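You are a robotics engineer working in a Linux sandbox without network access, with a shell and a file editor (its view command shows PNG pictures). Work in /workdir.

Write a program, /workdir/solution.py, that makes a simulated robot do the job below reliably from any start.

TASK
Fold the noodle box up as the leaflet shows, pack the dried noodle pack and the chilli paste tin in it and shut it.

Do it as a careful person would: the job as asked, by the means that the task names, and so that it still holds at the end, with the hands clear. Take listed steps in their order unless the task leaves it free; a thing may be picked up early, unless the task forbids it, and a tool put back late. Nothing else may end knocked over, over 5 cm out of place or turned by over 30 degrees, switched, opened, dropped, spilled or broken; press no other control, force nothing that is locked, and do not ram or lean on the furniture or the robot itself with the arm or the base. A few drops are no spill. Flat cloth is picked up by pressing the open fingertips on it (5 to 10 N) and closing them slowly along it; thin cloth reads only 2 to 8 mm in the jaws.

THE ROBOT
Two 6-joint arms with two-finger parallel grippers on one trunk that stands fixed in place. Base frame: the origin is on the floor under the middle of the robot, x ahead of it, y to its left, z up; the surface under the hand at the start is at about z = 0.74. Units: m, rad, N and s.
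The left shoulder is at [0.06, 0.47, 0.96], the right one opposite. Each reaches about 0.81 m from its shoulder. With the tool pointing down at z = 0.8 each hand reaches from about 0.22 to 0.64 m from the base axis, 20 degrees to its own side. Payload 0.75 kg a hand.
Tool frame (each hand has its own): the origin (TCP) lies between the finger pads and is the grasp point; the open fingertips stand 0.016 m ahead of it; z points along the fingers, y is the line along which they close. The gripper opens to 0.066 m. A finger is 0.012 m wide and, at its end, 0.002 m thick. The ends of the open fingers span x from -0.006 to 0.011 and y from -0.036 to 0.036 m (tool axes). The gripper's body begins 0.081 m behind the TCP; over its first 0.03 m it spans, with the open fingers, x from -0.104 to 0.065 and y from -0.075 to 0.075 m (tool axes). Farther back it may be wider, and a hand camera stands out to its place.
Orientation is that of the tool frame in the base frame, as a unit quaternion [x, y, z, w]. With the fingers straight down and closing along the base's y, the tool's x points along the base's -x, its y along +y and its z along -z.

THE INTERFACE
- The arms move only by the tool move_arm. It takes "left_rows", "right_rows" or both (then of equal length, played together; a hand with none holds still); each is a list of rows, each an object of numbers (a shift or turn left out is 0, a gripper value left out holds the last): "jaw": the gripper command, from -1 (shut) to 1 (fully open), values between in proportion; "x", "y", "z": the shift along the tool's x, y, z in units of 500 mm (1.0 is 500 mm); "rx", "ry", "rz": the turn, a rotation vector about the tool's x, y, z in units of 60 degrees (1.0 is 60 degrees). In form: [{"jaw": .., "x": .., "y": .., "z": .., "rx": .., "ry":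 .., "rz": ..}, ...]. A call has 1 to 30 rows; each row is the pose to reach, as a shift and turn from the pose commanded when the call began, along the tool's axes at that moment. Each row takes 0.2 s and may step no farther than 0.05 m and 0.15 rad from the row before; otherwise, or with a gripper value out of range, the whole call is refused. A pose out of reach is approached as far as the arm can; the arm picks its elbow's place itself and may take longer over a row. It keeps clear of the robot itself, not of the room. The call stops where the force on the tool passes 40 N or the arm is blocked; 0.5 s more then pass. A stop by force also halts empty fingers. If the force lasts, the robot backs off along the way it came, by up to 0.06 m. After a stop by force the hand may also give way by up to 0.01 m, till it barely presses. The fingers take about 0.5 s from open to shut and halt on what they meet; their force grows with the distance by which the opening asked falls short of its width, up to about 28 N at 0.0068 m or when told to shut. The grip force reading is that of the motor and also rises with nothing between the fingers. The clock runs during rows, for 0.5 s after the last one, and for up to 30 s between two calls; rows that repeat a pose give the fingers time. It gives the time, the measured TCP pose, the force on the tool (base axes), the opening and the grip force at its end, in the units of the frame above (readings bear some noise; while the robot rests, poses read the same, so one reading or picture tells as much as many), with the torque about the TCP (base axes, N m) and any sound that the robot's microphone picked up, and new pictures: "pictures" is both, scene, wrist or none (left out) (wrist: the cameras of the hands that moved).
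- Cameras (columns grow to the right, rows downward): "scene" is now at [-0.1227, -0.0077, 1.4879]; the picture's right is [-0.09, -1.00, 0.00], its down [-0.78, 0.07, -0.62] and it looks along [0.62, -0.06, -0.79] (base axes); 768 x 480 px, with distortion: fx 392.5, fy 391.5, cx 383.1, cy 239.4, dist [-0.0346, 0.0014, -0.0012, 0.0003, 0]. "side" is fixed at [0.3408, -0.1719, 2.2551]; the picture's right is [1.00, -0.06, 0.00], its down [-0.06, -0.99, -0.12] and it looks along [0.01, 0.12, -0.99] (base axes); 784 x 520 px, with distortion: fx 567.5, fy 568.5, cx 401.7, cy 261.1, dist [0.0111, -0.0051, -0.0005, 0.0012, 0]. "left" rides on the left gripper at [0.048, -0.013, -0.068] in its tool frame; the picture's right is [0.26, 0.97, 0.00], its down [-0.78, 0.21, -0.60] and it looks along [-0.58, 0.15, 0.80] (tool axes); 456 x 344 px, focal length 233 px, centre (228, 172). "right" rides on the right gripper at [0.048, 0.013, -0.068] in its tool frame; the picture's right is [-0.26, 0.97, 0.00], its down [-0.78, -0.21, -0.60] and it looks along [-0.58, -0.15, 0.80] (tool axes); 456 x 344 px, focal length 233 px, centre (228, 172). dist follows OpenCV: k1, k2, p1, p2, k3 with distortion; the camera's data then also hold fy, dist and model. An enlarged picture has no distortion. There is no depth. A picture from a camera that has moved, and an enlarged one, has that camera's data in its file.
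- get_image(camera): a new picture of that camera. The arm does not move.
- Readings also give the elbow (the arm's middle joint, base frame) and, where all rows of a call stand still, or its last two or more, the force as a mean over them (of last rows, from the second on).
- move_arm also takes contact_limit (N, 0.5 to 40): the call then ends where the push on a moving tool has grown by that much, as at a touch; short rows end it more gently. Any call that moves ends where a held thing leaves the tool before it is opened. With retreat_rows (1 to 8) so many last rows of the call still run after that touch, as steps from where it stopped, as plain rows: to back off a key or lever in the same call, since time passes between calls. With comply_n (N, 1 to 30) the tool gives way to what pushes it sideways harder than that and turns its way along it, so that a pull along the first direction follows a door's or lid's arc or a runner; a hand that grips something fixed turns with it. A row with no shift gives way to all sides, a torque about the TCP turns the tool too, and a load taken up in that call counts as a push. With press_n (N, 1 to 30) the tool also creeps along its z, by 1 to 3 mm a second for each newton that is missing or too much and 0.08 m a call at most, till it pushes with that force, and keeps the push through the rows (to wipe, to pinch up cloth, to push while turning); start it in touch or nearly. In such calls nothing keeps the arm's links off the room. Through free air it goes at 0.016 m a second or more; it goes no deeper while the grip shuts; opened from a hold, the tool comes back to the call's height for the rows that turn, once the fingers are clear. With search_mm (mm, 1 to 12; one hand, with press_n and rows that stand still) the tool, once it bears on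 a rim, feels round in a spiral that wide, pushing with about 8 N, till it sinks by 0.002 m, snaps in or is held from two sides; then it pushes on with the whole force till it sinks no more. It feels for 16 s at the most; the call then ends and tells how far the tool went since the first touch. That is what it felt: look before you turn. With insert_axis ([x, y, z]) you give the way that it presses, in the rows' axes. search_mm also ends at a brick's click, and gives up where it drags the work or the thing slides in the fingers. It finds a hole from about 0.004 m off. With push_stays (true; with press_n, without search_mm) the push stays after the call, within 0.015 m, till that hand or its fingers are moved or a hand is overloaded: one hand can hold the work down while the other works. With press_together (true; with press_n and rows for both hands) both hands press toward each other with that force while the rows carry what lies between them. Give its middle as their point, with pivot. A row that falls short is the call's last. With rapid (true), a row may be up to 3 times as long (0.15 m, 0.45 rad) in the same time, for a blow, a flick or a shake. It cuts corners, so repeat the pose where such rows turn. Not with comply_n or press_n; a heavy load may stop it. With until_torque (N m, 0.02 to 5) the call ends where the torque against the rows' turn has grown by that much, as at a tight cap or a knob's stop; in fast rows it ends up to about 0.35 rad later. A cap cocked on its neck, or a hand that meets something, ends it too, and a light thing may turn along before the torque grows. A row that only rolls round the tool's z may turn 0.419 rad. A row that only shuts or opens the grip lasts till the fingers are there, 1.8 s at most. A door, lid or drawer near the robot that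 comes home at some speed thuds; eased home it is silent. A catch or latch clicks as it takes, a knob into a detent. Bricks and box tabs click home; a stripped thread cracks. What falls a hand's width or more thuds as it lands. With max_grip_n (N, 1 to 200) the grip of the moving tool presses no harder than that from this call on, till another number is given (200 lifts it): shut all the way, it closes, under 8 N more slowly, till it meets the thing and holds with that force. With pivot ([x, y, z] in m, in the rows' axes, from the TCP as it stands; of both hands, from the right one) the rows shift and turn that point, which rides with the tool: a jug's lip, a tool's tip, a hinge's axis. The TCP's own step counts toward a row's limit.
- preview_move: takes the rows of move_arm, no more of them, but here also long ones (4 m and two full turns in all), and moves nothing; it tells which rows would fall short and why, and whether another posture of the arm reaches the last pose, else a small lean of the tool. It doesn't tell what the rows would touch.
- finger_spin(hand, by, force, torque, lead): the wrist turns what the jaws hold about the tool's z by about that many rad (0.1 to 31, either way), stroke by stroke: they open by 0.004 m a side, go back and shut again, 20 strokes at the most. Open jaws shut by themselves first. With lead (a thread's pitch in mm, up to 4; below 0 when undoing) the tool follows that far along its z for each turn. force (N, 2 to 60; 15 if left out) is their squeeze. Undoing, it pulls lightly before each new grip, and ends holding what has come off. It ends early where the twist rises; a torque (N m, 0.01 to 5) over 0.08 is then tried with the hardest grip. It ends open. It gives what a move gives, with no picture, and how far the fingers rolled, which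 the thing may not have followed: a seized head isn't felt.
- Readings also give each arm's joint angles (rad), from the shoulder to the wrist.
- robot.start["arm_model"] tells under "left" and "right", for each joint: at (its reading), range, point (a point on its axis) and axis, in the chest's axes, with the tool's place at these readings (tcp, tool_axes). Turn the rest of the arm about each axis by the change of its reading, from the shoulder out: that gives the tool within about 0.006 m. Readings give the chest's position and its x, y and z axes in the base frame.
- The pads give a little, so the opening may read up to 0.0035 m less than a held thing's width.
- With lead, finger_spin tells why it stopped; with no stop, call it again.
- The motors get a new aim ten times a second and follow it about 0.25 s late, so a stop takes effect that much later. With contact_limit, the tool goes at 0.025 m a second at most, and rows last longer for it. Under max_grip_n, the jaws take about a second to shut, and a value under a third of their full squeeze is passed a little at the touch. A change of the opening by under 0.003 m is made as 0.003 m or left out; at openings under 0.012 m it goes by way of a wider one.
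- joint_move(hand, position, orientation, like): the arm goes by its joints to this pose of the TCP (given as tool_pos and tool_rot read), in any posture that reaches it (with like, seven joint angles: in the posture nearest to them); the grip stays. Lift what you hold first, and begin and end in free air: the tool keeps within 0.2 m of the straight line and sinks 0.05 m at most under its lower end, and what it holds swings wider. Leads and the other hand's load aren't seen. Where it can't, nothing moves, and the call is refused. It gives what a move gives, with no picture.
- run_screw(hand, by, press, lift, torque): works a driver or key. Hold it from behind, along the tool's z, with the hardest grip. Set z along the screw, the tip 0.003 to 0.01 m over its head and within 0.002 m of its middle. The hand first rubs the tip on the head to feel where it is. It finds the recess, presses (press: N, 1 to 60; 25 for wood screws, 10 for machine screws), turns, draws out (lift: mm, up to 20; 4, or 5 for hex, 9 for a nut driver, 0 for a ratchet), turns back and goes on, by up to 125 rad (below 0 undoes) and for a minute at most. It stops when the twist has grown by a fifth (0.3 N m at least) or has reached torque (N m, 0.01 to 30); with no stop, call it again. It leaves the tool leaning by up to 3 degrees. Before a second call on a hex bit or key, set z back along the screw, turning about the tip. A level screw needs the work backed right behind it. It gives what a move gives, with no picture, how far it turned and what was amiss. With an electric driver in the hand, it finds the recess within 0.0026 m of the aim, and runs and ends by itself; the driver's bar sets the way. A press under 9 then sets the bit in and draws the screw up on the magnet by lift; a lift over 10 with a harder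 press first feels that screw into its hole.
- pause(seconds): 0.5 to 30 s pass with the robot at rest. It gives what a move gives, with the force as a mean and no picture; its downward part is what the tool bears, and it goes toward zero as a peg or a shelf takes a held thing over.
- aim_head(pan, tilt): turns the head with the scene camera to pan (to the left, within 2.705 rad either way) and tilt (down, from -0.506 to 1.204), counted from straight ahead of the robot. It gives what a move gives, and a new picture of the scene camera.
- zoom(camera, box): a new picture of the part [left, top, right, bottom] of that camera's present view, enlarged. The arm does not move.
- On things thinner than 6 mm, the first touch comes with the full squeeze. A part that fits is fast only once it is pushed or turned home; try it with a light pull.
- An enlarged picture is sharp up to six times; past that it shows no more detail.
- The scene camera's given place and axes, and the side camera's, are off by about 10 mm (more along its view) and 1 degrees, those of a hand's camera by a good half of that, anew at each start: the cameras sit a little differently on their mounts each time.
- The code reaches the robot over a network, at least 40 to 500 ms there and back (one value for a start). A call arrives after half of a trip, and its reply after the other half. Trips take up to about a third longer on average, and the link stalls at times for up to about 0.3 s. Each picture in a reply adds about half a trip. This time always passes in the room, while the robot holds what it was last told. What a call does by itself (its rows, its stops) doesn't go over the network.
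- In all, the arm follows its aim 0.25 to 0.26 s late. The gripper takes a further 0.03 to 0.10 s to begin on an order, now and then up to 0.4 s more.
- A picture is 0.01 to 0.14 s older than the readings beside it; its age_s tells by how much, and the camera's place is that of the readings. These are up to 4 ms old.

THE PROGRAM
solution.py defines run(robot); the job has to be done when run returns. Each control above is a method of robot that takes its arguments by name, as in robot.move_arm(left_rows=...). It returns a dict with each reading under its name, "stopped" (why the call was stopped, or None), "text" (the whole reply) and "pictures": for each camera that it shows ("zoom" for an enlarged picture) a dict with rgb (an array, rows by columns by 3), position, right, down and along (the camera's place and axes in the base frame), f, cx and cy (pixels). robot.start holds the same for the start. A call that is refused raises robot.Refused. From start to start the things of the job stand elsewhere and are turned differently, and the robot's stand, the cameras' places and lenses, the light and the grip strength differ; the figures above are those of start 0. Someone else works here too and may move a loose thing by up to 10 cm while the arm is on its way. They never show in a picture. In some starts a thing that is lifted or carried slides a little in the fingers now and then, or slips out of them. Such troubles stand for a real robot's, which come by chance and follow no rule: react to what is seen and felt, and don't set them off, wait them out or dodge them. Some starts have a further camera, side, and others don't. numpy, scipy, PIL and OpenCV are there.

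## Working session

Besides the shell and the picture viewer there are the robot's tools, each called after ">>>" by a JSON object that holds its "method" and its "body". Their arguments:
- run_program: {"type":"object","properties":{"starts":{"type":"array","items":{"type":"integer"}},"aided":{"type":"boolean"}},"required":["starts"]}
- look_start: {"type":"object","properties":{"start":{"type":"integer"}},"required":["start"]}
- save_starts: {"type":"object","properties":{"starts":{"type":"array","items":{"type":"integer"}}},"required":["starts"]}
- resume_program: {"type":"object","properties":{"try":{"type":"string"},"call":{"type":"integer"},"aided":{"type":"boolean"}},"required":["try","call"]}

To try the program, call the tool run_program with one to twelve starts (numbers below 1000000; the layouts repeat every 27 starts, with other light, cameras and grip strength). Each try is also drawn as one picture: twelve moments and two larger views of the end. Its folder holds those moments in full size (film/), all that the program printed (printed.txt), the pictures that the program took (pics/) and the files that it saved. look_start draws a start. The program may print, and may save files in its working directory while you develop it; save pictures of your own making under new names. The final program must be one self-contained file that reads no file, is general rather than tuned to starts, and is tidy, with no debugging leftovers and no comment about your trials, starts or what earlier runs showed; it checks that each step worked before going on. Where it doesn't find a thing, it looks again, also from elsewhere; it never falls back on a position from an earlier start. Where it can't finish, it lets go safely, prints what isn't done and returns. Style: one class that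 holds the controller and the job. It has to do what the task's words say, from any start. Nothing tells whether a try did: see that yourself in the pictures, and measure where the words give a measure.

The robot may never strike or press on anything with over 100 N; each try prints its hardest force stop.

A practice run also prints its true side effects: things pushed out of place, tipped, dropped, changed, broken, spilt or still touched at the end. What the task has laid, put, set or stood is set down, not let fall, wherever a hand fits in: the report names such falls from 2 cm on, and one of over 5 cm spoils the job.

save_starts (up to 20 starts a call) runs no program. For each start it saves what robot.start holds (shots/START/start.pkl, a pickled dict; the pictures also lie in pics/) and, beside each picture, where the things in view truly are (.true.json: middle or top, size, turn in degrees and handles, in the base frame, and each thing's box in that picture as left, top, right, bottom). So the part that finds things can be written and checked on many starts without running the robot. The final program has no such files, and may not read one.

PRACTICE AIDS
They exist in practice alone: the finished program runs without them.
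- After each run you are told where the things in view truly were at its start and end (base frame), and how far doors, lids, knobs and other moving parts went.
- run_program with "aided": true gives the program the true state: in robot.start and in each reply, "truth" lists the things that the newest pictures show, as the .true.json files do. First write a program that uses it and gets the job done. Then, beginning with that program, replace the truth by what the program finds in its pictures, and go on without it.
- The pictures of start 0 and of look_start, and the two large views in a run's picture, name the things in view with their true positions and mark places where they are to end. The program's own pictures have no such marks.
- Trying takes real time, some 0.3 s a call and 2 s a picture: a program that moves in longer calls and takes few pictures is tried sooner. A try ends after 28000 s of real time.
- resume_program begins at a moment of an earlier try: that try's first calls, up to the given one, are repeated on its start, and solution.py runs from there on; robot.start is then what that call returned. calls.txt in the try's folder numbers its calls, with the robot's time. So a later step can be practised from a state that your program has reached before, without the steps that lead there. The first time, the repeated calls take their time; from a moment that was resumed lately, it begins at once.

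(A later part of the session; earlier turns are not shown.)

>>> {"method": "run_program", "body": {"starts": [18], "aided": true}}

```text
start 18: the program ran to its end; ended at 22 s after 16 calls; force stops 0; side effects: none; picture: runs/004_start18/film.png
truly, at the start (base frame, m): noodle box middle [0.447, 0.017, 0.741], turned -170.0 degrees; dried noodle pack middle [0.453, 0.313, 0.749], turned -78.0 degrees; noodle box inside top [0.448, 0.015, 0.742], turned -170.0 degrees; chilli paste tin middle [0.535, -0.357, 0.748], turned 83.0 degrees; noodle box wall top middle [0.426, 0.143, 0.741], turned to -0.0 degrees (shut 90.0, open 0.0); noodle box inner wall middle [0.42, 0.177, 0.741], turned to -0.0 degrees (shut 90.0, open 0.0); noodle box front wall middle [0.432, 0.108, 0.741], turned to -0.0 degrees (shut 90.0, open 0.0); noodle box right front ear middle [0.313, 0.082, 0.741], turned to -0.0 degrees (shut 90.0, open 0.0); noodle box right back ear middle [0.333, -0.078, 0.741], turned to 0.0 degrees (shut 90.0, open 0.0); noodle box left front ear middle [0.552, 0.123, 0.741], turned to -0.0 degrees (shut 90.0, open 0.0); noodle box right side middle [0.327, -0.003, 0.741], turned to 0.0 degrees (shut 90.0, open 0.0); noodle box left side middle [0.568, 0.038, 0.741], turned to 0.0 degrees (shut 90.0, open 0.0); noodle box back wall middle [0.463, -0.075, 0.741], turned to -0.0 degrees (shut 90.0, open 0.0); noodle box lid middle [0.478, -0.164, 0.741], turned to 0.0 degrees (shut 90.0, open 0.0); noodle box lid tongue middle [0.49, -0.234, 0.741], turned to 0.0 degrees (shut 90.0, open 0.0); noodle box left back ear middle [0.587, -0.035, 0.741], turned to 0.0 degrees (shut 90.0, open 0.0)
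truly, at the end (base frame, m): noodle box middle [0.447, 0.017, 0.741], turned -170.0 degrees; dried noodle pack middle [0.453, 0.313, 0.749], turned -78.0 degrees; noodle box inside top [0.448, 0.015, 0.742], turned -170.0 degrees; chilli paste tin middle [0.535, -0.357, 0.748], turned 83.0 degrees; noodle box right side middle [0.327, -0.003, 0.741], turned to 0.0 degrees (shut 90.0, open 0.0); noodle box right back ear middle [0.333, -0.078, 0.741], turned to 0.0 degrees (shut 90.0, open 0.0); noodle box right front ear middle [0.313, 0.082, 0.741], turned to -0.0 degrees (shut 90.0, open 0.0); noodle box back wall middle [0.463, -0.075, 0.741], turned to -0.0 degrees (shut 90.0, open 0.0); noodle box front wall middle [0.432, 0.108, 0.741], turned to -0.0 degrees (shut 90.0, open 0.0); noodle box wall top middle [0.426, 0.143, 0.741], turned to -0.0 degrees (shut 90.0, open 0.0); noodle box inner wall middle [0.42, 0.177, 0.741], turned to -0.0 degrees (shut 90.0, open 0.0); noodle box lid middle [0.478, -0.164, 0.741], turned to 0.0 degrees (shut 90.0, open 0.0); noodle box left side middle [0.568, 0.038, 0.741], turned to 0.0 degrees (shut 90.0, open 0.0); noodle box left back ear middle [0.587, -0.035, 0.741], turned to 0.0 degrees (shut 90.0, open 0.0); noodle box left front ear middle [0.552, 0.123, 0.741], turned to -0.0 degrees (shut 90.0, open 0.0); noodle box lid tongue middle [0.49, -0.234, 0.741], turned to 0.0 degrees (shut 90.0, open 0.0)
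truly, parts that move: noodle box wall top turns from 90 (shut) to 0 (open) degrees: -0 at the start, -0 to -0 on the way, -0 at the end; noodle box inner wall turns from 90 (shut) to 0 (open) degrees: -0 at the start, -0 to -0 on the way, -0 at the end; noodle box front wall turns from 90 (shut) to 0 (open) degrees: -0 at the start, -0 to -0 on the way, -0 at the end; noodle box right front ear turns from 90 (shut) to 0 (open) degrees: -0 at the start, -0 to -0 on the way, -0 at the end; noodle box right back ear turns from 90 (shut) to 0 (open) degrees: 0 at the start, 0 to 0 on the way, 0 at the end; noodle box left front ear turns from 90 (shut) to 0 (open) degrees: -0 at the start, -0 to -0 on the way, -0 at the end; noodle box right side turns from 90 (shut) to 0 (open) degrees: 0 at the start, 0 to 0 on the way, 0 at the end; noodle box left side turns from 90 (shut) to 0 (open) degrees: 0 at the start, 0 to 0 on the way, 0 at the end
ze': [0.145, 0.046, 0.019], 'yaw': -78.0, 'tilt': 0, 'foot_top_z': [0.74, 0.759]}, {'name': 'noodle box inside', 'top': [0.448, 0.015, 0.742], 'size': [0.156, 0.086], 'yaw': -170.0}, {'name': 'chilli paste tin', 'centre': [0.535, -0.357, 0.748], 'size': [0.054, 0.054, 0.017], 'yaw': 83.0, 'tilt': 0, 'foot_top_z': [0.74, 0.757]}, {'name': 'noodle box lid tongue', 'centre': [0.49, -0.234, 0.741], 'handles': [[0.491, -0.239, 0.741]], 'moves': 'turns', 'axis': [-0.99, -0.17, 0.0], 'pivot': [0.488, -0.222, 0.741], 'now': 0.0, 'shut_open': [90.0, 0.0]}, {'name': 'noodle box inner wall', 'centre': [0.42, 0.177, 0.741], 'handles': [[0.416, 0.199, 0.741]], 'moves': 'turns', 'axis': [0.99, 0.17, 0.0], 'pivot': [0.425, 0.147, 0.741], 'now': -0.0, 'shut_open': [90.0, 0.0]}, {'name': 'noodle box lid', 'centre': [0.478, -0.164, 0.741], 'moves': 'turns',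 'axis': [-0.99, -0.17, 0.0], 'pivot': [0.468, -0.106, 0.741], 'now': 0.0, 'shut_open': [90.0, 0.0]}]
clock: 8.7
left_tool_pos: [0.3507, 0.4693, 1.0439]
left_tool_rot: [-0.001, 1.0, -0.001, -0.009]
left_contact_force: [5.7, -1.0, 0.4]
left_ft_torque: [0.02, -0.12, -0.01]
left_grip_width: 0.0661
left_grasp_force: 0.0
left_joint angles: [0.002, -0.211, 0.0, 1.857, 0.002, 1.515, 0.002]
left_elbow: [0.055, 0.47, 1.266]
right_tool_pos: [0.3485, -0.002, 1.0904]
right_tool_rot: [-0.501, 0.508, 0.501, 0.49]
right_contact_force: [-4.8, -5.9, -0.6]
right_ft_torque: [0.09, -0.06, 0.27]
right_grip_width: 0.0661
right_grasp_force: 0.1
right_joint angles: [0.747, 0.246, 0.0, 1.819, 1.962, 0.925, -2.173]
right_elbow: [0.1559, -0.381, 1.236]
chest position: [-0.0003, 0.0, 0.9601]
chest axes: [[1.0, 0.0, 0.0], [0.0, 1.0, 0.0], [0.0, 0.0, 1.0]]
head pan, tilt: [0.002, 0.902]
True 0.0
clock: 17.2
left_tool_pos: [0.3501, 0.4692, 1.0439]
left_tool_rot: [-0.001, 1.0, 0.0, -0.009]
left_contact_force: [3.5, 0.2, -0.4]
left_ft_torque: [-0.02, -0.11, 0.03]
left_grip_width: 0.0661
left_grasp_force: 0.0
left_joint angles: [0.002, -0.213, 0.0, 1.859, 0.0, 1.515, 0.002]
left_elbow: [0.055, 0.47, 1.266]
right_tool_pos: [0.35, -0.0004, 1.0902]
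right_tool_rot: [0.714, -0.002, -0.002, -0.7]
right_contact_force: [-2.4, -1.1, 0.5]
right_ft_torque: [-0.01, -0.02, -0.04]
right_grip_width: 0.0658
right_grasp_force: 0.0
right_joint angles: [0.749, 0.25, 0.0, 1.813, 1.965, 0.916, 2.527]
right_elbow: [0.156, -0.38, 1.236]
chest position: [-0.0003, 0.0, 0.9601]
chest axes: [[1.0, 0.0, 0.0], [0.0, 1.0, 0.0], [0.0, 0.0, 1.0]]
head pan, tilt: [0.002, 0.902]
True 0.0
```

```bash
cd /workdir; ls runs/004_start18/pics; cat > tools/rect.py <<'E'
import cv2,json,numpy as np
d='runs/004_start18/pics/'
im=cv2.imread(d+'004_zoom.png'); c=json.load(open(d+'004_zoom.json'))
def pr(X):
    D=X-np.array(c['position']); z=D@c['along']
    return np.stack([D@c['right']/z*c['f']+c['cx'],D@c['down']/z*c['f']+c['cy']],-1)
a=np.radians(-170.3); X=np.array([np.cos(a),np.sin(a),0]);Y=np.array([-np.sin(a),np.cos(a),0])
S=3
u,v=np.meshgrid(np.arange(-220*S,300*S)/S/1000,np.arange(-180*S,180*S)/S/1000)
P=np.array([0.447,0.017,0.742])+u[...,None]*Y+v[...,None]*X
m=pr(P).astype(np.float32)
o=cv2.remap(im,m[...,0],m[...,1],cv2.INTER_CUBIC)
cv2.imwrite('tmp/rect.png',cv2.convertScaleAbs(o,alpha=1.6,beta=-60))
I=[cv2.imread(d+f) for f in ('008_zoom.png','010_zoom.png','013_zoom.png','015_zoom.png')]
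cv2.imwrite('tmp/fing.png',np.vstack([np.hstack(I[:2]),np.hstack(I[2:])]))
E
python3 tools/rect.py
```

```text
000_left.json
000_left.png
000_right.json
000_right.png
000_scene.json
000_scene.png
000_side.json
000_side.png
003_scene.json
003_scene.png
004_zoom.json
004_zoom.png
005_zoom.json
005_zoom.png
006_zoom.json
006_zoom.png
008_zoom.json
008_zoom.png
011_zoom.json
011_zoom.png
015_zoom.json
015_zoom.png
017_zoom.json
017_zoom.png[ WARN:0@0.388] global loadsave.cpp:275 findDecoder imread_('runs/004_start18/pics/010_zoom.png'): can't open/read file: check file path/integrity
[ WARN:0@0.388] global loadsave.cpp:275 findDecoder imread_('runs/004_start18/pics/013_zoom.png'): can't open/read file: check file path/integrity
Traceback (most recent call last):
  File "/workdir/tools/rect.py", line 15, in <module>
    cv2.imwrite('tmp/fing.png',np.vstack([np.hstack(I[:2]),np.hstack(I[2:])]))
                                          ~~~~~~~~~^^^^^^^
ValueError: all the input arrays must have same number of dimensions, but the array at index 0 has 3 dimension(s) and the array at index 1 has 1 dimension(s)
```

View /workdir/tmp/rect.png

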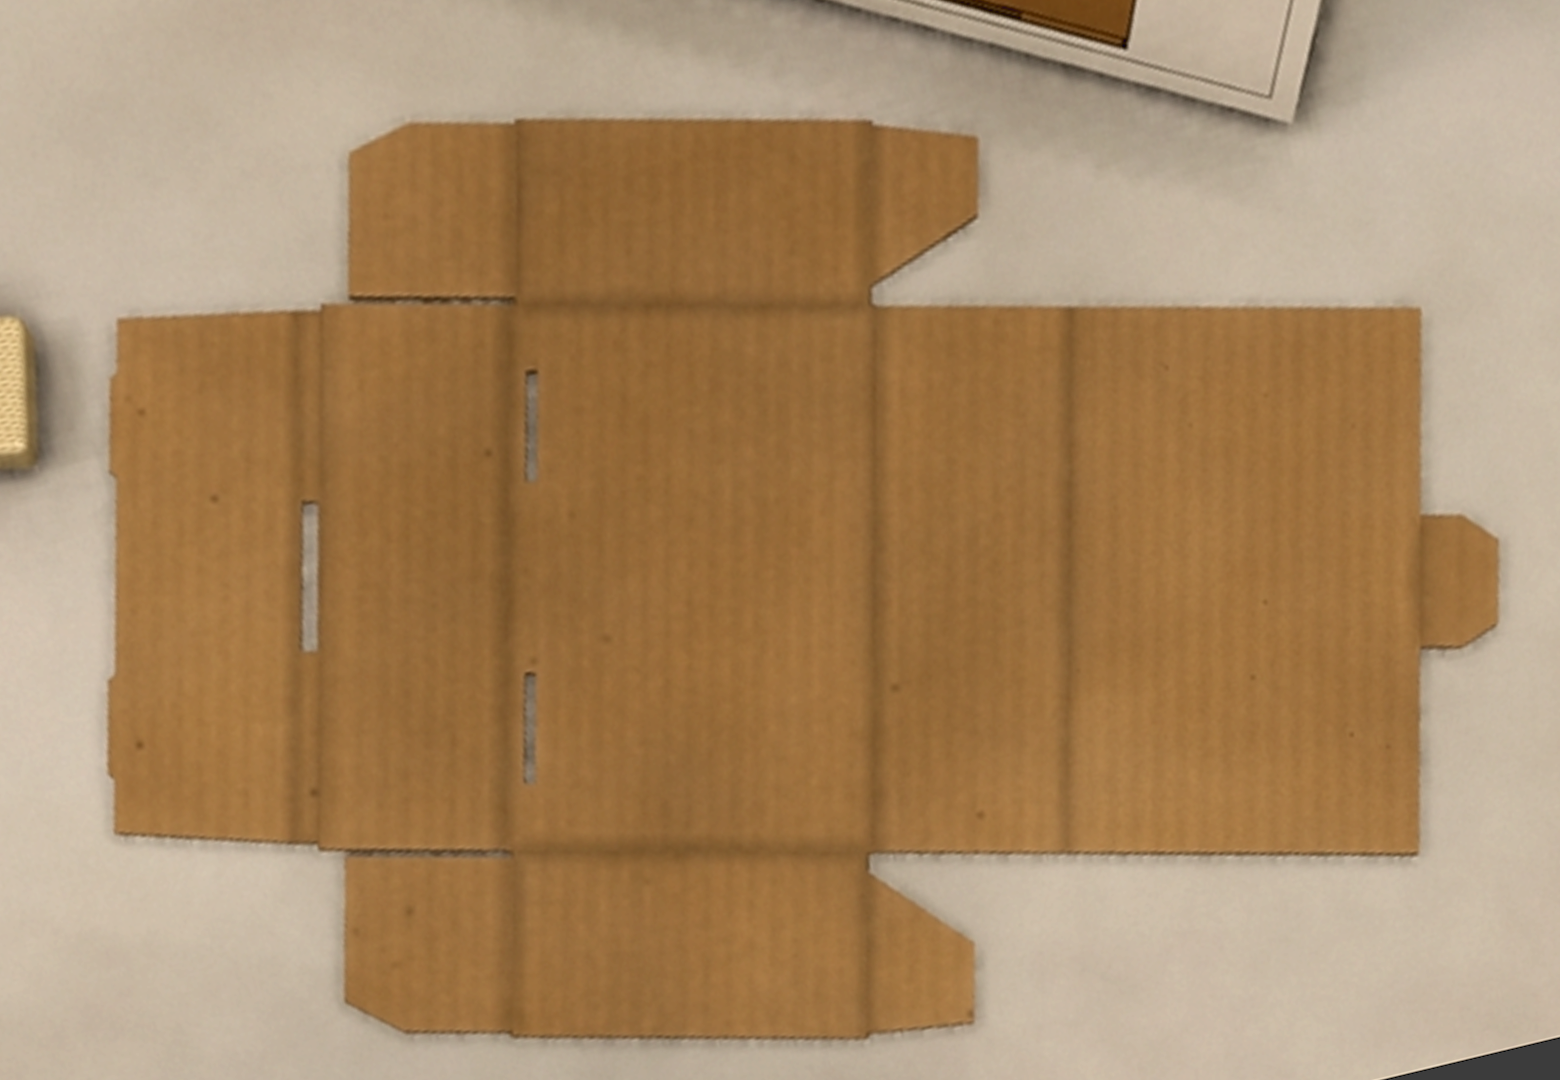

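View /workdir/tmp/fing.png

```text
The path /workdir/tmp/fing.png does not exist. Please provide a valid path.
```

```bash
cd /workdir; python3 - <<'E'
import cv2,numpy as np
d='runs/004_start18/pics/'
I=[cv2.imread(d+f) for f in ('008_zoom.png','011_zoom.png','015_zoom.png','017_zoom.png')]
g=np.vstack([np.hstack(I[:2]),np.hstack(I[2:])])
g=(255*(g/255.)**0.55).astype(np.uint8)
cv2.imwrite('tmp/fing.png',g)
E
cat runs/004_start18/pics/0{08,11,15,17}_zoom.json; cat runs/004_start18/calls.txt | tr '\n' ';'
```

```text
{"position": [0.0367, -0.1599, 2.0511], "right": [0.3937, -0.9192, 0.0], "down": [-0.8582, -0.3675, -0.3584], "along": [0.3295, 0.1411, -0.9336], "f": 2783.4, "cx": 281.2, "cy": 154.8, "age_s": 0.084}{"position": [0.0367, -0.1599, 2.0511], "right": [0.3937, -0.9192, 0.0], "down": [-0.8582, -0.3675, -0.3584], "along": [0.3295, 0.1411, -0.9336], "f": 4203.2, "cx": 301.5, "cy": 130.5, "age_s": 0.091}{"position": [0.0367, -0.1599, 2.0511], "right": [0.3937, -0.9192, 0.0], "down": [-0.8582, -0.3675, -0.3584], "along": [0.3295, 0.1411, -0.9336], "f": 2783.4, "cx": 281.2, "cy": 154.8, "age_s": 0.081}{"position": [0.0367, -0.1599, 2.0511], "right": [0.3937, -0.9192, 0.0], "down": [-0.8582, -0.3675, -0.3584], "along": [0.3295, 0.1411, -0.9336], "f": 4203.2, "cx": 301.5, "cy": 130.5, "age_s": 0.074}1 1.7 s joint_move;2 3.6 s joint_move;3 4.8 s aim_head;4 5.1 s zoom;5 5.3 s zoom;6 5.6 s zoom;7 8.7 s joint_move;8 8.9 s zoom;9 10.8 s move_arm;10 11.0 s zoom;11 12.9 s move_arm;12 17.2 s joint_move;13 17.4 s zoom;14 19.4 s move_arm;15 19.5 s zoom;16 21.5 s move_arm;
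```

View /workdir/tmp/fing.png

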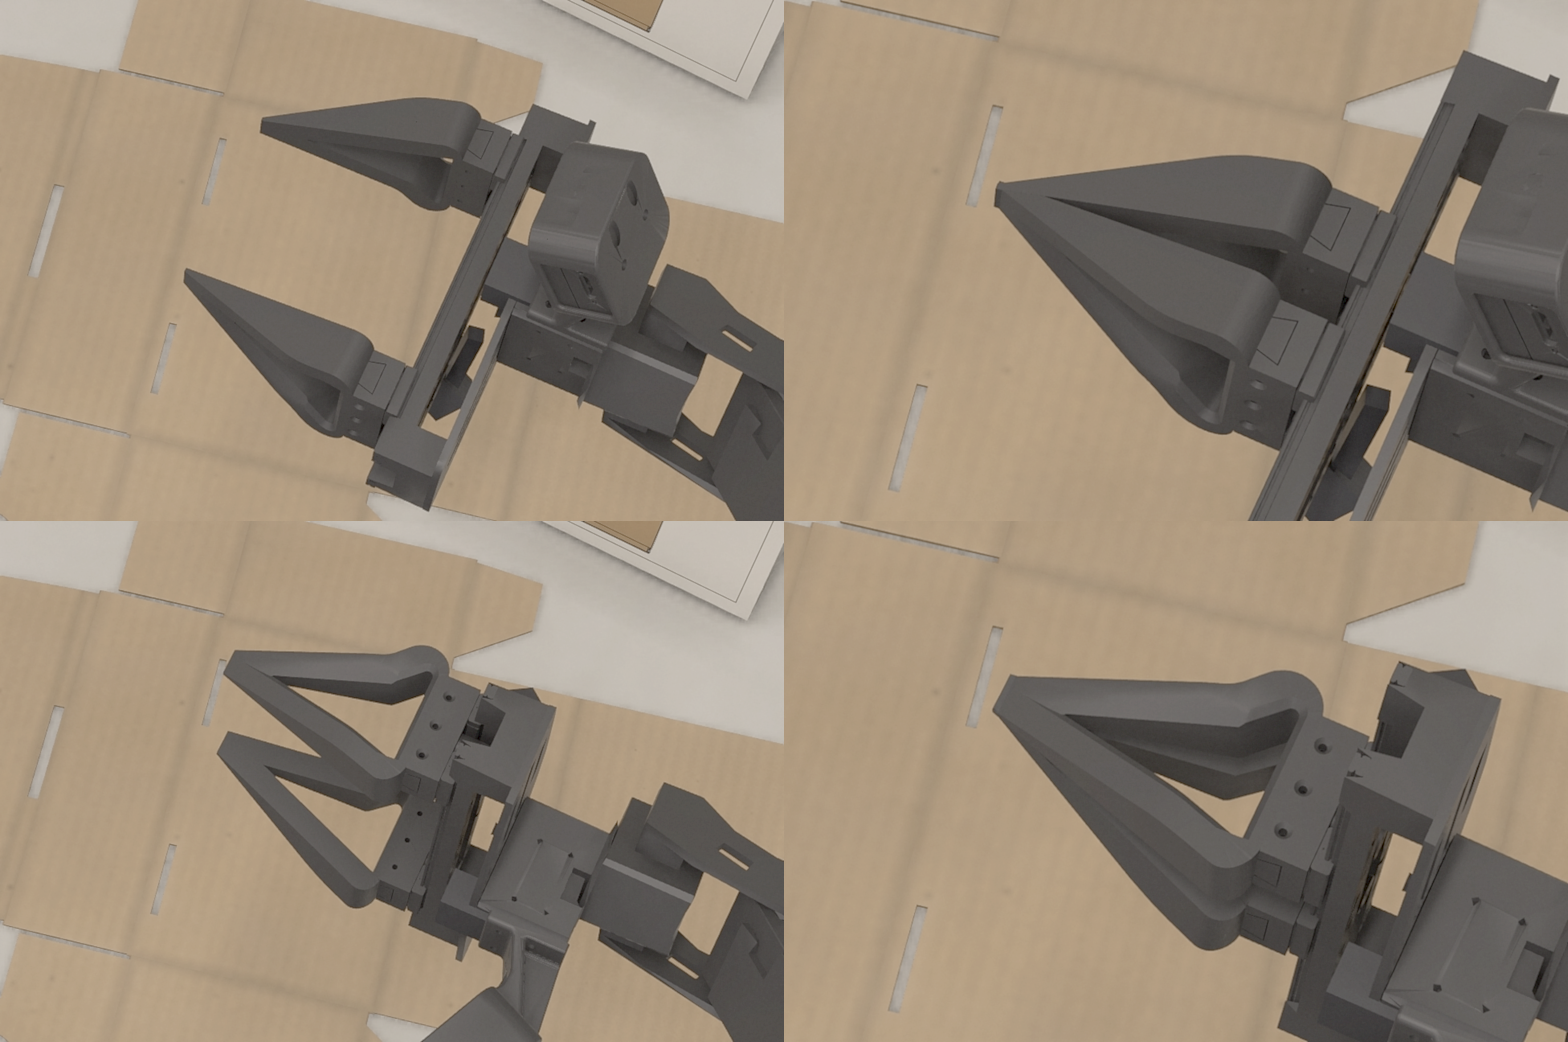

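```bash
cd /workdir; mkdir -p dev; cat > dev/lib.py <<'E'
import numpy as np, pickle, cv2
from scipy.spatial.transform import Rotation as Rot
np.set_printoptions(precision=4,suppress=True,linewidth=150)
D=np.pi/180
TIP=np.array([0.002,0,0.016])
def ori(heading,tilt,roll=0):
    return (Rot.from_euler('z',heading*D)*Rot.from_euler('y',-tilt*D)*Rot.from_quat([0,1,0,0])*Rot.from_euler('z',roll*D)).as_matrix()
class Dev:
    def __init__(s,robot):
        s.robot=robot; s.r=robot.start; s.log=[]; s.truth={}
        s.cmd={h:s.meas(h) for h in ('left','right')}
        s.cams=dict(robot.start['pictures']); s.n=0
        s.note(s.r,'start')
    def meas(s,h):
        R=Rot.from_quat(s.r[h+'_tool_rot']).as_matrix()
        return np.array(s.r[h+'_tool_pos'])+R@TIP,R
    def note(s,r,what):
        if 'left_tool_pos' in r: s.r=r
        for t in r.get('truth') or []: s.truth[t['name']]=t
        for c,p in (r.get('pictures') or {}).items():
            if c!='zoom': s.cams[c]=p
        s.log.append((what,{k:v for k,v in r.items() if k not in('pictures','text')},{h:s.cmd[h] for h in s.cmd}))
        pickle.dump(s.log,open('log.pkl','wb'))
        return r
    def jm(s,h,p,R,like=None):
        p=np.array(p,float)
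        kw={} if like is None else {'like':like}
        r=s.robot.joint_move(hand=h,position=list(p-R@TIP),orientation=list(Rot.from_matrix(R).as_quat()),**kw)
        s.cmd[h]=(p,R); return s.note(r,'jm')
    def path(s,h,way,step,turn):
        p,R=s.cmd[h]; out=[]
        for w in way:
            q=np.array(w[0],float) if w[0] is not None else p; S=w[1] if len(w)>1 and w[1] is not None else R
            jaw=w[2] if len(w)>2 else None
            rv=Rot.from_matrix(R.T@S).as_rotvec()
            n=max(1,int(np.ceil(max(np.linalg.norm(q-p)/step,np.linalg.norm(rv)/turn)-1e-6)))
            for i in range(1,n+1): out.append((p+(q-p)*i/n,R@Rot.from_rotvec(rv*i/n).as_matrix(),jaw))
            p,R=q,S
        return out
    def go(s,left=None,right=None,step=0.03,turn=0.12,**kw):
        P={h:s.path(h,w,step,turn) for h,w in (('left',left),('right',right)) if w}
        n=max(len(v) for v in P.values())
        for h in P: P[h]+= [P[h][-1]]*(n-len(P[h]))
        for k in range(0,n,30):
            a={}
            for h in P:
                p0,R0=s.cmd[h]; rows=[]
                for p,R,jaw in P[h][k:k+30]:
                    d=R0.T@((p-R@TIP)-(p0-R0@TIP))/0.5; rv=Rot.from_matrix(R0.T@R).as_rotvec()/(60*D)
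                    row=dict(zip(('x','y','z','rx','ry','rz'),map(float,[*d,*rv])))
                    if jaw is not None: row['jaw']=jaw
                    rows.append(row)
                a[h+'_rows']=rows; s.cmd[h]=P[h][k:k+30][-1][:2]
            r=s.robot.move_arm(**a,**kw); s.note(r,'go')
            if r['stopped']:
                print('STOP',r['stopped'])
                for h in P: s.cmd[h]=s.meas(h)
                break
        return r
    def st(s,tag=''):
        o=f"{tag} t={s.r['clock']}"
        for h in s.cmd:
            p,R=s.meas(h); c,C=s.cmd[h]
            o+=f" | {h[0]} {np.round(p*1000,1)} e{np.round((p-c)*1000,1)} F{s.r[h+'_contact_force']}"
        print(o)
    def box(s):
        b=s.truth['noodle box']; a=b['yaw']*D
        return np.array(b['centre']),Rot.from_euler('z',a).as_matrix()
    def B(s,x,y,z=0):
        c,R=s.box(); return np.array([c[0],c[1],0.74])+R@np.array([x,y,z])/1000
    def ang(s):
        b=s.truth['noodle box']
        ab={'left side':'LS','right side':'RS','left front ear':'LF','right front ear':'RF','left back ear':'LB','right back ear':'RB','front wall':'FW','wall top':'WT','inner wall':'IW','back wall':'BW','lid':'LID','lid tongue':'TG'}
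        print('   box',b['centre'],b['yaw'],b['tilt'],' '.join(f"{v}={s.truth['noodle box '+k]['now']:.0f}" for k,v in ab.items() if 'noodle box '+k in s.truth and abs(s.truth['noodle box '+k]['now'])>0.4))
    def zoom(s,cam,X,w):
        p=s.cams[cam]; d=np.array(X)-p['position']; z=d@p['along']
        c=np.array([d@p['right']/z*p['f']+p['cx'],d@p['down']/z*p['f']+p['cy']])
        H,W=p['rgb'].shape[:2]; w=min(max(w/z*p['f'],W/12),W/2); h=w*H/W
        c=np.clip(c,[w,h],[W-w,H-h])
        return s.note(s.robot.zoom(camera=cam,box=[int(c[0]-w),int(c[1]-h),int(c[0]+w),int(c[1]+h)]),'zoom')
E
cat > tools/mk.sh <<'E'
#!/bin/bash
cd /workdir; cat dev/lib.py - > solution.py
E
chmod +x tools/mk.sh
cat > tools/sheet.py <<'E'
import sys,glob,cv2,numpy as np,os
# sheet.py [run] [cols] [width] [first] [last] [pattern]
a=sys.argv[1:]
run=sorted(glob.glob('/workdir/runs/*'))[-1] if not a or a[0]=='-' else glob.glob(f'/workdir/runs/{a[0]}*')[0]
cols=int(a[1]) if len(a)>1 else 3; W=int(a[2]) if len(a)>2 else 520
lo=int(a[3]) if len(a)>3 else 1; hi=int(a[4]) if len(a)>4 else 9999; pat=a[5] if len(a)>5 else ''
F=[f for f in sorted(glob.glob(run+'/pics/*.png')) if lo<=int(os.path.basename(f).split('_')[0])<=hi and pat in f]
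I=[]
for f in F:
    im=cv2.imread(f); im=(255*(im/255.)**0.75).astype(np.uint8)
    H=W*5//8; k=min(W/im.shape[1],H/im.shape[0]); r=cv2.resize(im,None,fx=k,fy=k,interpolation=cv2.INTER_AREA)
    o=np.zeros((H,W,3),np.uint8); o[:r.shape[0],:r.shape[1]]=r[:H,:W]
    cv2.putText(o,os.path.basename(f)[:-4],(4,16),0,0.5,(0,255,255),1); I.append(o)
while len(I)%cols: I.append(I[0]*0)
cv2.imwrite('/workdir/tmp/sheet.jpg',np.vstack([np.hstack(I[i:i+cols]) for i in range(0,len(I),cols)]),[1,88]); print(run,len(F))
E
tools/mk.sh <<'E'
def run(robot):
    s=Dev(robot)
    s.note(robot.aim_head(pan=0.0,tilt=0.95),'head')
    # right hand holds the floor, left hand lifts the inner wall by its free edge
    RR=ori(60,30); RL=ori(-80,20,90)
    s.jm('right',s.B(0,20,80),RR); s.jm('left',s.B(0,-215,80),RL)
    s.go(left=[(None,None,-1)]*3,right=[(None,None,-1)]*3); s.st('above')
    print(robot.preview_move(left_rows=[{'z':0.01}])['text'])
    s.go(left=[(s.B(0,-215,30),)],right=[(s.B(0,20,30),)]); s.st('30')
    for z in (20,15,12,9,6,3,0,-3,-6,-9,-12):
        s.go(left=[(s.B(0,-215,z),)]*3,right=[(s.B(0,20,z),)]*3); s.st(str(z))
    s.zoom('scene',s.B(0,-100,20),0.2)
    s.go(left=[(s.B(0,-215,0),)]*3)
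    for y in (-205,-198,-194,-190,-186):
        s.go(left=[(s.B(0,y,0),)]*2,step=0.004); s.st(str(y)); s.ang()
        s.zoom('scene',s.B(0,-190,10),0.1); s.ang()
    for y,z in ((-184,5),(-182,10),(-178,20),(-170,40),(-150,70)):
        s.go(left=[(s.B(0,y,z),)]*2,step=0.004); s.st(str((y,z)))
        s.zoom('scene',s.B(0,-150,20),0.15); s.ang()
    s.go(left=[(s.B(0,-240,70),)]); s.zoom('scene',s.B(0,-150,20),0.15); s.ang()
    r=s.go(left=[(s.B(0,-240,-10),)],contact_limit=3); print(r['text']); s.st('touch')
    print(robot.preview_move(left_rows=[{'z':0.01}])['text'])
    s.go(left=[(None,)]*3); s.st('still')
    s.go(left=[(s.cmd['left'][0]+[0,0,0.03],)]*3); s.st('up')
E
```

```text
(no output)
```

>>> {"method": "run_program", "body": {"starts": [18], "aided": true}}

```text
start 18: the program ran to its end; ended at 48 s after 45 calls; force stops 1, the hardest at 41 N; side effects: noodle box is still touched; picture: runs/005_start18/film.png
truly, at the start (base frame, m): noodle box middle [0.447, 0.017, 0.741], turned -170.0 degrees; dried noodle pack middle [0.453, 0.313, 0.749], turned -78.0 degrees; noodle box inside top [0.448, 0.015, 0.742], turned -170.0 degrees; chilli paste tin middle [0.535, -0.357, 0.748], turned 83.0 degrees; noodle box wall top middle [0.426, 0.143, 0.741], turned to -0.0 degrees (shut 90.0, open 0.0); noodle box inner wall middle [0.42, 0.177, 0.741], turned to -0.0 degrees (shut 90.0, open 0.0); noodle box front wall middle [0.432, 0.108, 0.741], turned to -0.0 degrees (shut 90.0, open 0.0); noodle box right front ear middle [0.313, 0.082, 0.741], turned to -0.0 degrees (shut 90.0, open 0.0); noodle box right back ear middle [0.333, -0.078, 0.741], turned to 0.0 degrees (shut 90.0, open 0.0); noodle box left front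 ear middle [0.552, 0.123, 0.741], turned to -0.0 degrees (shut 90.0, open 0.0); noodle box right side middle [0.327, -0.003, 0.741], turned to 0.0 degrees (shut 90.0, open 0.0); noodle box left side middle [0.568, 0.038, 0.741], turned to 0.0 degrees (shut 90.0, open 0.0); noodle box back wall middle [0.463, -0.075, 0.741], turned to -0.0 degrees (shut 90.0, open 0.0); noodle box lid middle [0.478, -0.164, 0.741], turned to 0.0 degrees (shut 90.0, open 0.0); noodle box lid tongue middle [0.49, -0.234, 0.741], turned to 0.0 degrees (shut 90.0, open 0.0); noodle box left back ear middle [0.587, -0.035, 0.741], turned to 0.0 degrees (shut 90.0, open 0.0)
truly, at the end (base frame, m): noodle box middle [0.471, 0.042, 0.741], turned -170.0 degrees; dried noodle pack middle [0.453, 0.313, 0.749], turned -78.0 degrees; noodle box inside top [0.471, 0.04, 0.742], turned -170.0 degrees; chilli paste tin middle [0.535, -0.357, 0.748], turned 83.0 degrees; noodle box back wall middle [0.488, -0.05, 0.741], turned to 0.0 degrees (shut 90.0, open 0.0); noodle box right side middle [0.351, 0.02, 0.741], turned to 0.3 degrees (shut 90.0, open 0.0); noodle box front wall middle [0.454, 0.133, 0.741], turned to 0.0 degrees (shut 90.0, open 0.0); noodle box inner wall middle [0.442, 0.202, 0.741], turned to 0.1 degrees (shut 90.0, open 0.0); noodle box right back ear middle [0.358, -0.054, 0.741], turned to 0.4 degrees (shut 90.0, open 0.0); noodle box left side middle [0.591, 0.064, 0.741], turned to 0.3 degrees (shut 90.0, open 0.0); noodle box left back ear middle [0.611, -0.008, 0.741], turned to 0.1 degrees (shut 90.0, open 0.0); noodle box lid middle [0.504, -0.139, 0.741], turned to -0.0 degrees (shut 90.0, open 0.0); noodle box wall top middle [0.448, 0.168, 0.741], turned to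 0.0 degrees (shut 90.0, open 0.0); noodle box right front ear middle [0.336, 0.105, 0.741], turned to 0.2 degrees (shut 90.0, open 0.0); noodle box left front ear middle [0.575, 0.149, 0.741], turned to 0.1 degrees (shut 90.0, open 0.0); noodle box lid tongue middle [0.517, -0.208, 0.741], turned to 0.0 degrees (shut 90.0, open 0.0)
truly, parts that move: noodle box wall top turns from 90 (shut) to 0 (open) degrees: -0 at the start, -0 to -0 on the way, 0 at the end; noodle box inner wall turns from 90 (shut) to 0 (open) degrees: -0 at the start, -0 to 0.1 on the way, 0.1 at the end; noodle box front wall turns from 90 (shut) to 0 (open) degrees: -0 at the start, -0 to 0.2 on the way, 0 at the end; noodle box right front ear turns from 90 (shut) to 0 (open) degrees: -0 at the start, -0 to 0.2 on the way, 0.2 at the end; noodle box right back ear turns from 90 (shut) to 0 (open) degrees: 0 at the start, 0 to 0.4 on the way, 0.4 at the end; noodle box left front ear turns from 90 (shut) to 0 (open) degrees: -0 at the start, -0 to 0.1 on the way, 0.1 at the end; noodle box right side turns from 90 (shut) to 0 (open) degrees: 0 at the start, 0 to 0.3 on the way, 0.3 at the end; noodle box left side turns from 90 (shut) to 0 (open) degrees: 0 at the start, 0 to 0.3 on the way, 0.3 at the end
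  3.9] F[-4.0, 2.4, -0.1] | r [470.6  19.  743.7] e[ 1.1  2.7 15.7] F[-4.7, -4.7, 10.9]
   box [0.47, 0.042, 0.741] -170.0 0 
(-182, 10) t=34.7 | l [424.7 215.1 749.5] e[-13.7  -6.1  -0.5] F[-2.1, 0.7, -2.1] | r [470.5  19.3 743.8] e[ 1.   3.  15.8] F[-3.9, -4.4, 11.4]
   box [0.47, 0.042, 0.741] -170.0 0 
(-178, 20) t=36.5 | l [424.  211.4 755.7] e[-15.1  -5.9  -4.3] F[1.4, -1.1, -5.7] | r [470.4  19.5 743.8] e[ 1.   3.2 15.8] F[-4.0, -4.8, 10.8]
   box [0.47, 0.042, 0.741] -170.0 0 
(-170, 40) t=38.8 | l [425.6 203.4 776.1] e[-14.9  -6.   -3.9] F[0.8, -0.7, -6.1] | r [470.5  19.6 743.8] e[ 1.1  3.3 15.8] F[-2.7, -3.9, 10.6]
   box [0.471, 0.042, 0.741] -170.0 0 
(-150, 70) t=41.9 | l [431.1 183.8 803.7] e[-13.9  -5.9  -6.3] F[0.3, 0.0, -5.9] | r [470.6  19.7 743.8] e[ 1.2  3.4 15.8] F[-2.7, -3.3, 10.4]
   box [0.471, 0.042, 0.741] -170.0 0 
   box [0.471, 0.042, 0.741] -170.0 0 
STOP stopped in row 1 (left hand): the force on the tool changed by as much as was asked; the commanded pose now lies on the row's line, as far along as the tool got
clock: 45.2
left_tool_pos: [0.4144, 0.2726, 0.8212]
left_tool_rot: [0.983, 0.079, 0.0, 0.166]
left_contact_force: [-1.2, 0.4, -3.2]
left_ft_torque: [-0.06, -0.21, 0.1]
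left_grip_width: 0.0
left_grasp_force: 0.0
left_joint angles: [0.363, 0.354, 0.0, 1.995, 0.473, 0.702, -2.971]
left_elbow: [0.209, 0.4131, 1.2209]
right_tool_pos: [0.4672, 0.0139, 0.7585]
right_tool_rot: [-0.478, 0.832, 0.138, 0.244]
right_contact_force: [-1.7, -1.8, 1.8]
right_ft_torque: [0.15, -0.04, -0.08]
right_grip_width: 0.0
right_grasp_force: 22.4
right_joint angles: [0.838, 0.929, 0.0, 1.223, 0.25, 0.44, -0.401]
right_elbow: [0.2451, -0.2649, 1.0921]
left joints allow a turn about the tool's z of: [0.0, -5.934]
chest position: [0.0, 0.0, 0.96]
chest axes: [[1.0, 0.0, 0.0001], [0.0, 1.0, 0.0], [-0.0001, 0.0, 1.0]]
head pan, tilt: [0.0, 0.949]
stops so far: 1, the hardest at 41 N
stopped in row 1 (left hand): the force on the tool changed by as much as was asked; the commanded pose now lies on the row's line, as far along as the tool got
touch t=45.2 | l [416.8 267.7 806. ] e[0. 0. 0.] F[-1.2, 0.4, -3.2] | r [470.7  19.9 743.9] e[ 1.3  3.6 15.9] F[-1.7, -1.8, 1.8]
every row is in reach
still t=46.6 | l [416.9 267.7 806.2] e[0.1 0.  0.2] F[2.7, -0.2, -4.0] | r [471.2  19.9 744.2] e[ 1.7  3.6 16.2] F[-1.9, -0.7, 0.4]
up t=47.9 | l [413.4 269.4 832.9] e[-3.4  1.7 -3.1] F[0.0, -1.1, -6.1] | r [471.2  19.9 744.2] e[ 1.7  3.6 16.2] F[-0.7, -1.7, -0.2]
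```

```bash
cd /workdir; head -c 5000 runs/005_start18/printed.txt | cut -c1-330; python3 tools/sheet.py - 4 400
```

```text
above t=8.3 | l [404.9 230.4 808.4] e[ -4.8   1.6 -11.6] F[7.7, -2.6, -4.0] | r [447.9  -4.7 813.2] e[-2.6 -2.  -6.8] F[1.1, 0.9, 2.8]
every row is in reach
30 t=9.6 | l [408.2 228.9 770.1] e[-1.5  0.1  0.1] F[1.2, -0.1, 3.8] | r [447.9  -5.2 765.2] e[-2.6 -2.5 -4.8] F[0.4, 0.6, 3.0]
20 t=10.8 | l [408.4 229.4 759.1] e[-1.3  0.6 -0.9] F[0.5, -0.3, 3.8] | r [447.6  -5.6 754.7] e[-2.8 -2.9 -5.3] F[-0.2, -0.6, 2.6]
15 t=12.1 | l [408.3 229.4 753.5] e[-1.4  0.6 -1.5] F[-0.9, -0.1, 3.9] | r [447.6  -6.3 748.4] e[-2.9 -3.6 -6.6] F[-0.9, -0.7, 3.3]
12 t=13.3 | l [407.9 229.5 749.9] e[-1.8  0.8 -2.1] F[0.0, 0.5, 4.8] | r [447.5  -6.2 745.7] e[-3.  -3.5 -6.3] F[-1.3, -2.1, 3.6]
9 t=14.6 | l [408.  229.7 747.9] e[-1.7  0.9 -1.1] F[0.9, 0.9, 3.5] | r [447.3  -5.8 743.8] e[-3.1 -3.1 -5.2] F[-1.6, -1.8, 4.2]
6 t=15.8 | l [408.1 229.8 744.6] e[-1.6  1.  -1.4] F[1.1, 0.0, 3.2] | r [447.9  -5.4 743.5] e[-2.6 -2.7 -2.5] F[-6.4, -6.4, 9.1]
3 t=17.1 | l [407.5 229.9 742.7] e[-3.2  0.1 -0.3] F[-3.9, 2.4, 10.3] | r [449.5  -3.8 743.4] e[-2.  -2.1  0.4] F[-6.3, -7.9, 10.7]
0 t=18.4 | l [407.7 229.8 742.6] e[-3.9 -1.9  2.6] F[-8.0, 3.8, 17.2] | r [452.1  -0.6 743.1] e[-0.3 -0.9  3.1] F[-6.7, -7.9, 13.4]
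-3 t=19.7 | l [407.9 229.9 742.5] e[-6.7 -4.8  5.5] F[-14.5, 6.8, 24.2] | r [456.    3.7 743.2] e[0.6 0.4 6.2] F[-6.3, -8.7, 15.2]
-6 t=20.9 | l [408.  229.7 742.5] e[-10.7  -9.    8.5] F[-18.9, 7.9, 31.4] | r [460.7   8.9 743.1] e[1.2 1.6 9.1] F[-7.6, -9.4, 15.3]
STOP stopped in row 3 (left hand): the force on the tool passed its limit at 41 N (the readings are from after the stop); the commanded pose is now the measured one
-9 t=22.0 | l [409.3 228.2 744.9] e[0. 0. 0.] F[0.8, -0.8, 1.7] | r [465.8  13.6 744. ] e[0. 0. 0.] F[8.0, 9.6, 0.3]
-12 t=23.1 | l [409.9 229.2 742.9] e[-18.7 -18.5  14.9] F[-17.5, 6.8, 22.3] | r [469.6  17.8 743.4] e[ 0.1  1.5 15.4] F[-8.1, -8.9, 12.8]
-205 t=26.1 | l [423.2 234.5 748.3] e[-11.2  -8.3   8.3] F[-5.9, 2.8, 2.8] | r [470.   18.5 743.6] e[ 0.6  2.2 15.6] F[-5.4, -6.0, 12.0]
   box [0.47, 0.041, 0.741] -170.0 0 
   box [0.47, 0.041, 0.741] -170.0 0 
-198 t=27.6 | l [424.3 228.1 748.7] e[-11.3  -7.9   8.7] F[-6.2, 2.7, 3.1] | r [470.2  18.6 743.7] e[ 0.8  2.3 15.7] F[-6.0, -5.1, 10.9]
   box [0.47, 0.041, 0.741] -170.0 0 
   box [0.47, 0.041, 0.741] -170.0 0 
-194 t=28.9 | l [425.6 224.2 748.2] e[-10.7  -7.9   8.2] F[-5.9, 3.2, 2.1] | r [470.3  18.7 743.7] e[ 0.8  2.4 15.7] F[-5.0, -5.8, 11.0]
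   box [0.47, 0.041, 0.741] -170.0 0 
   box [0.47, 0.041, 0.741] -170.0 0 
-190 t=30.2 | l [425.7 220.4 747.4] e[-11.3  -7.7   7.4] F[-6.6, 2.8, 2.1] | r [470.4  18.8 743.7] e[ 0.9  2.5 15.7] F[-4.7, -4.3, 10.7]
   box [0.47, 0.042, 0.741] -170.0 0 
   box [0.47, 0.042, 0.741] -170.0 0 
-186 t=31.5 | l [426.7 217.5 747.9] e[-11.   -7.6   7.9] F[-5.7, 3.4, 2.8] | r [470.5  18.9 743.7] e[ 1.   2.6 15.7] F[-4.5, -5.5, 10.7]
   box [0.47, 0.042, 0.741] -170.0 0 
   box [0.47, 0.042, 0.741] -170.0 0 
(-184, 5) t=33.0 | l [426.3 216.  748.9] e[-11.7  -7.2   3.9] F[-4.0, 2.4, -0.1] | r [470.6  19.  743.7] e[ 1.1  2.7 15.7] F[-4.7, -4.7, 10.9]
   box [0.47, 0.042, 0.741] -170.0 0 
(-182, 10) t=34.7 | l [424.7 215.1 749.5] e[-13.7  -6.1  -0.5] F[-2.1, 0.7, -2.1] | r [470.5  19.3 743.8] e[ 1.   3.  15.8] F[-3.9, -4.4, 11.4]
   box [0.47, 0.042, 0.741] -170.0 0 
(-178, 20) t=36.5 | l [424.  211.4 755.7] e[-15.1  -5.9  -4.3] F[1.4, -1.1, -5.7] | r [470.4  19.5 743.8] e[ 1.   3.2 15.8] F[-4.0, -4.8, 10.8]
   box [0.47, 0.042, 0.741] -170.0 0 
(-170, 40) t=38.8 | l [425.6 203.4 776.1] e[-14.9  -6.   -3.9] F[0.8, -0.7, -6.1] | r [470.5  19.6 743.8] e[ 1.1  3.3 15.8] F[-2.7, -3.9, 10.6]
   box [0.471, 0.042, 0.741] -170.0 0 
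(-150, 70) t=41.9 | l [431.1 183.8 803.7] e[-13.9  -5.9  -6.3] F[0.3, 0.0, -5.9] | r [470.6  19.7 743.8] e[ 1.2  3.4 15.8] F[-2.7, -3.3, 10.4]
   box [0.471, 0.042, 0.741] -170.0 0 
   box [0.471, 0.042, 0.741] -170.0 0 
STOP stopped in row 1 (left hand): the force on the tool changed by as much as was asked; the commanded pose now lies on the row's line, as far along as the tool got
clock: 45.2
left_tool_pos: [0.4144, 0.2726, 0.8212]
left_tool_rot: [0.983, 0.079, 0.0, 0.166]
left_contact_force: [-1.2, 0.4, -3.2]
left_ft_torque: [-0.06, -0.21, 0.1]
left_grip_width: 0.0
left_grasp_force: 0.0
left_joint angles: [0.363, 0.354, 0.0, 1.995, 0.473, 0.702, -2.971]
left_elbow: [0.209, 0.4131, 1.2209]
right_tool_pos: [0.4672, 0.0139, 0.7585]
right_tool_rot: [-0.478, 0.832, 0.138, 0.244]
right_contact_force: [-1.7, -1.8, 1.8]
right_ft_torque: [0.15, -0.04, -0.08]
right_grip_width: 0.0
right_grasp_force: 22.4
right_joint angles: [0.838, 0.929, 0.0, 1.223, 0.25, 0.44, -0.401]
right_elbow: [0.2451, -0.2649, 1.0921]
left joints allow a turn about the tool's z of: [0.0, -5.934]
chest position: [0.0, 0.0, 0.96]
chest axes: [[1.0, 0.0, 0.0001], [0.0, 1.0, 0.0], [-0.0001, 0.0, 1.0]]
head pan, tilt: [0.0, 0.949]
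stops so far: 1, the hardest at 41 N
stopped in row 1 (left hand): the force on the tool changed by as much a
/workdir/runs/005_start18 13
```

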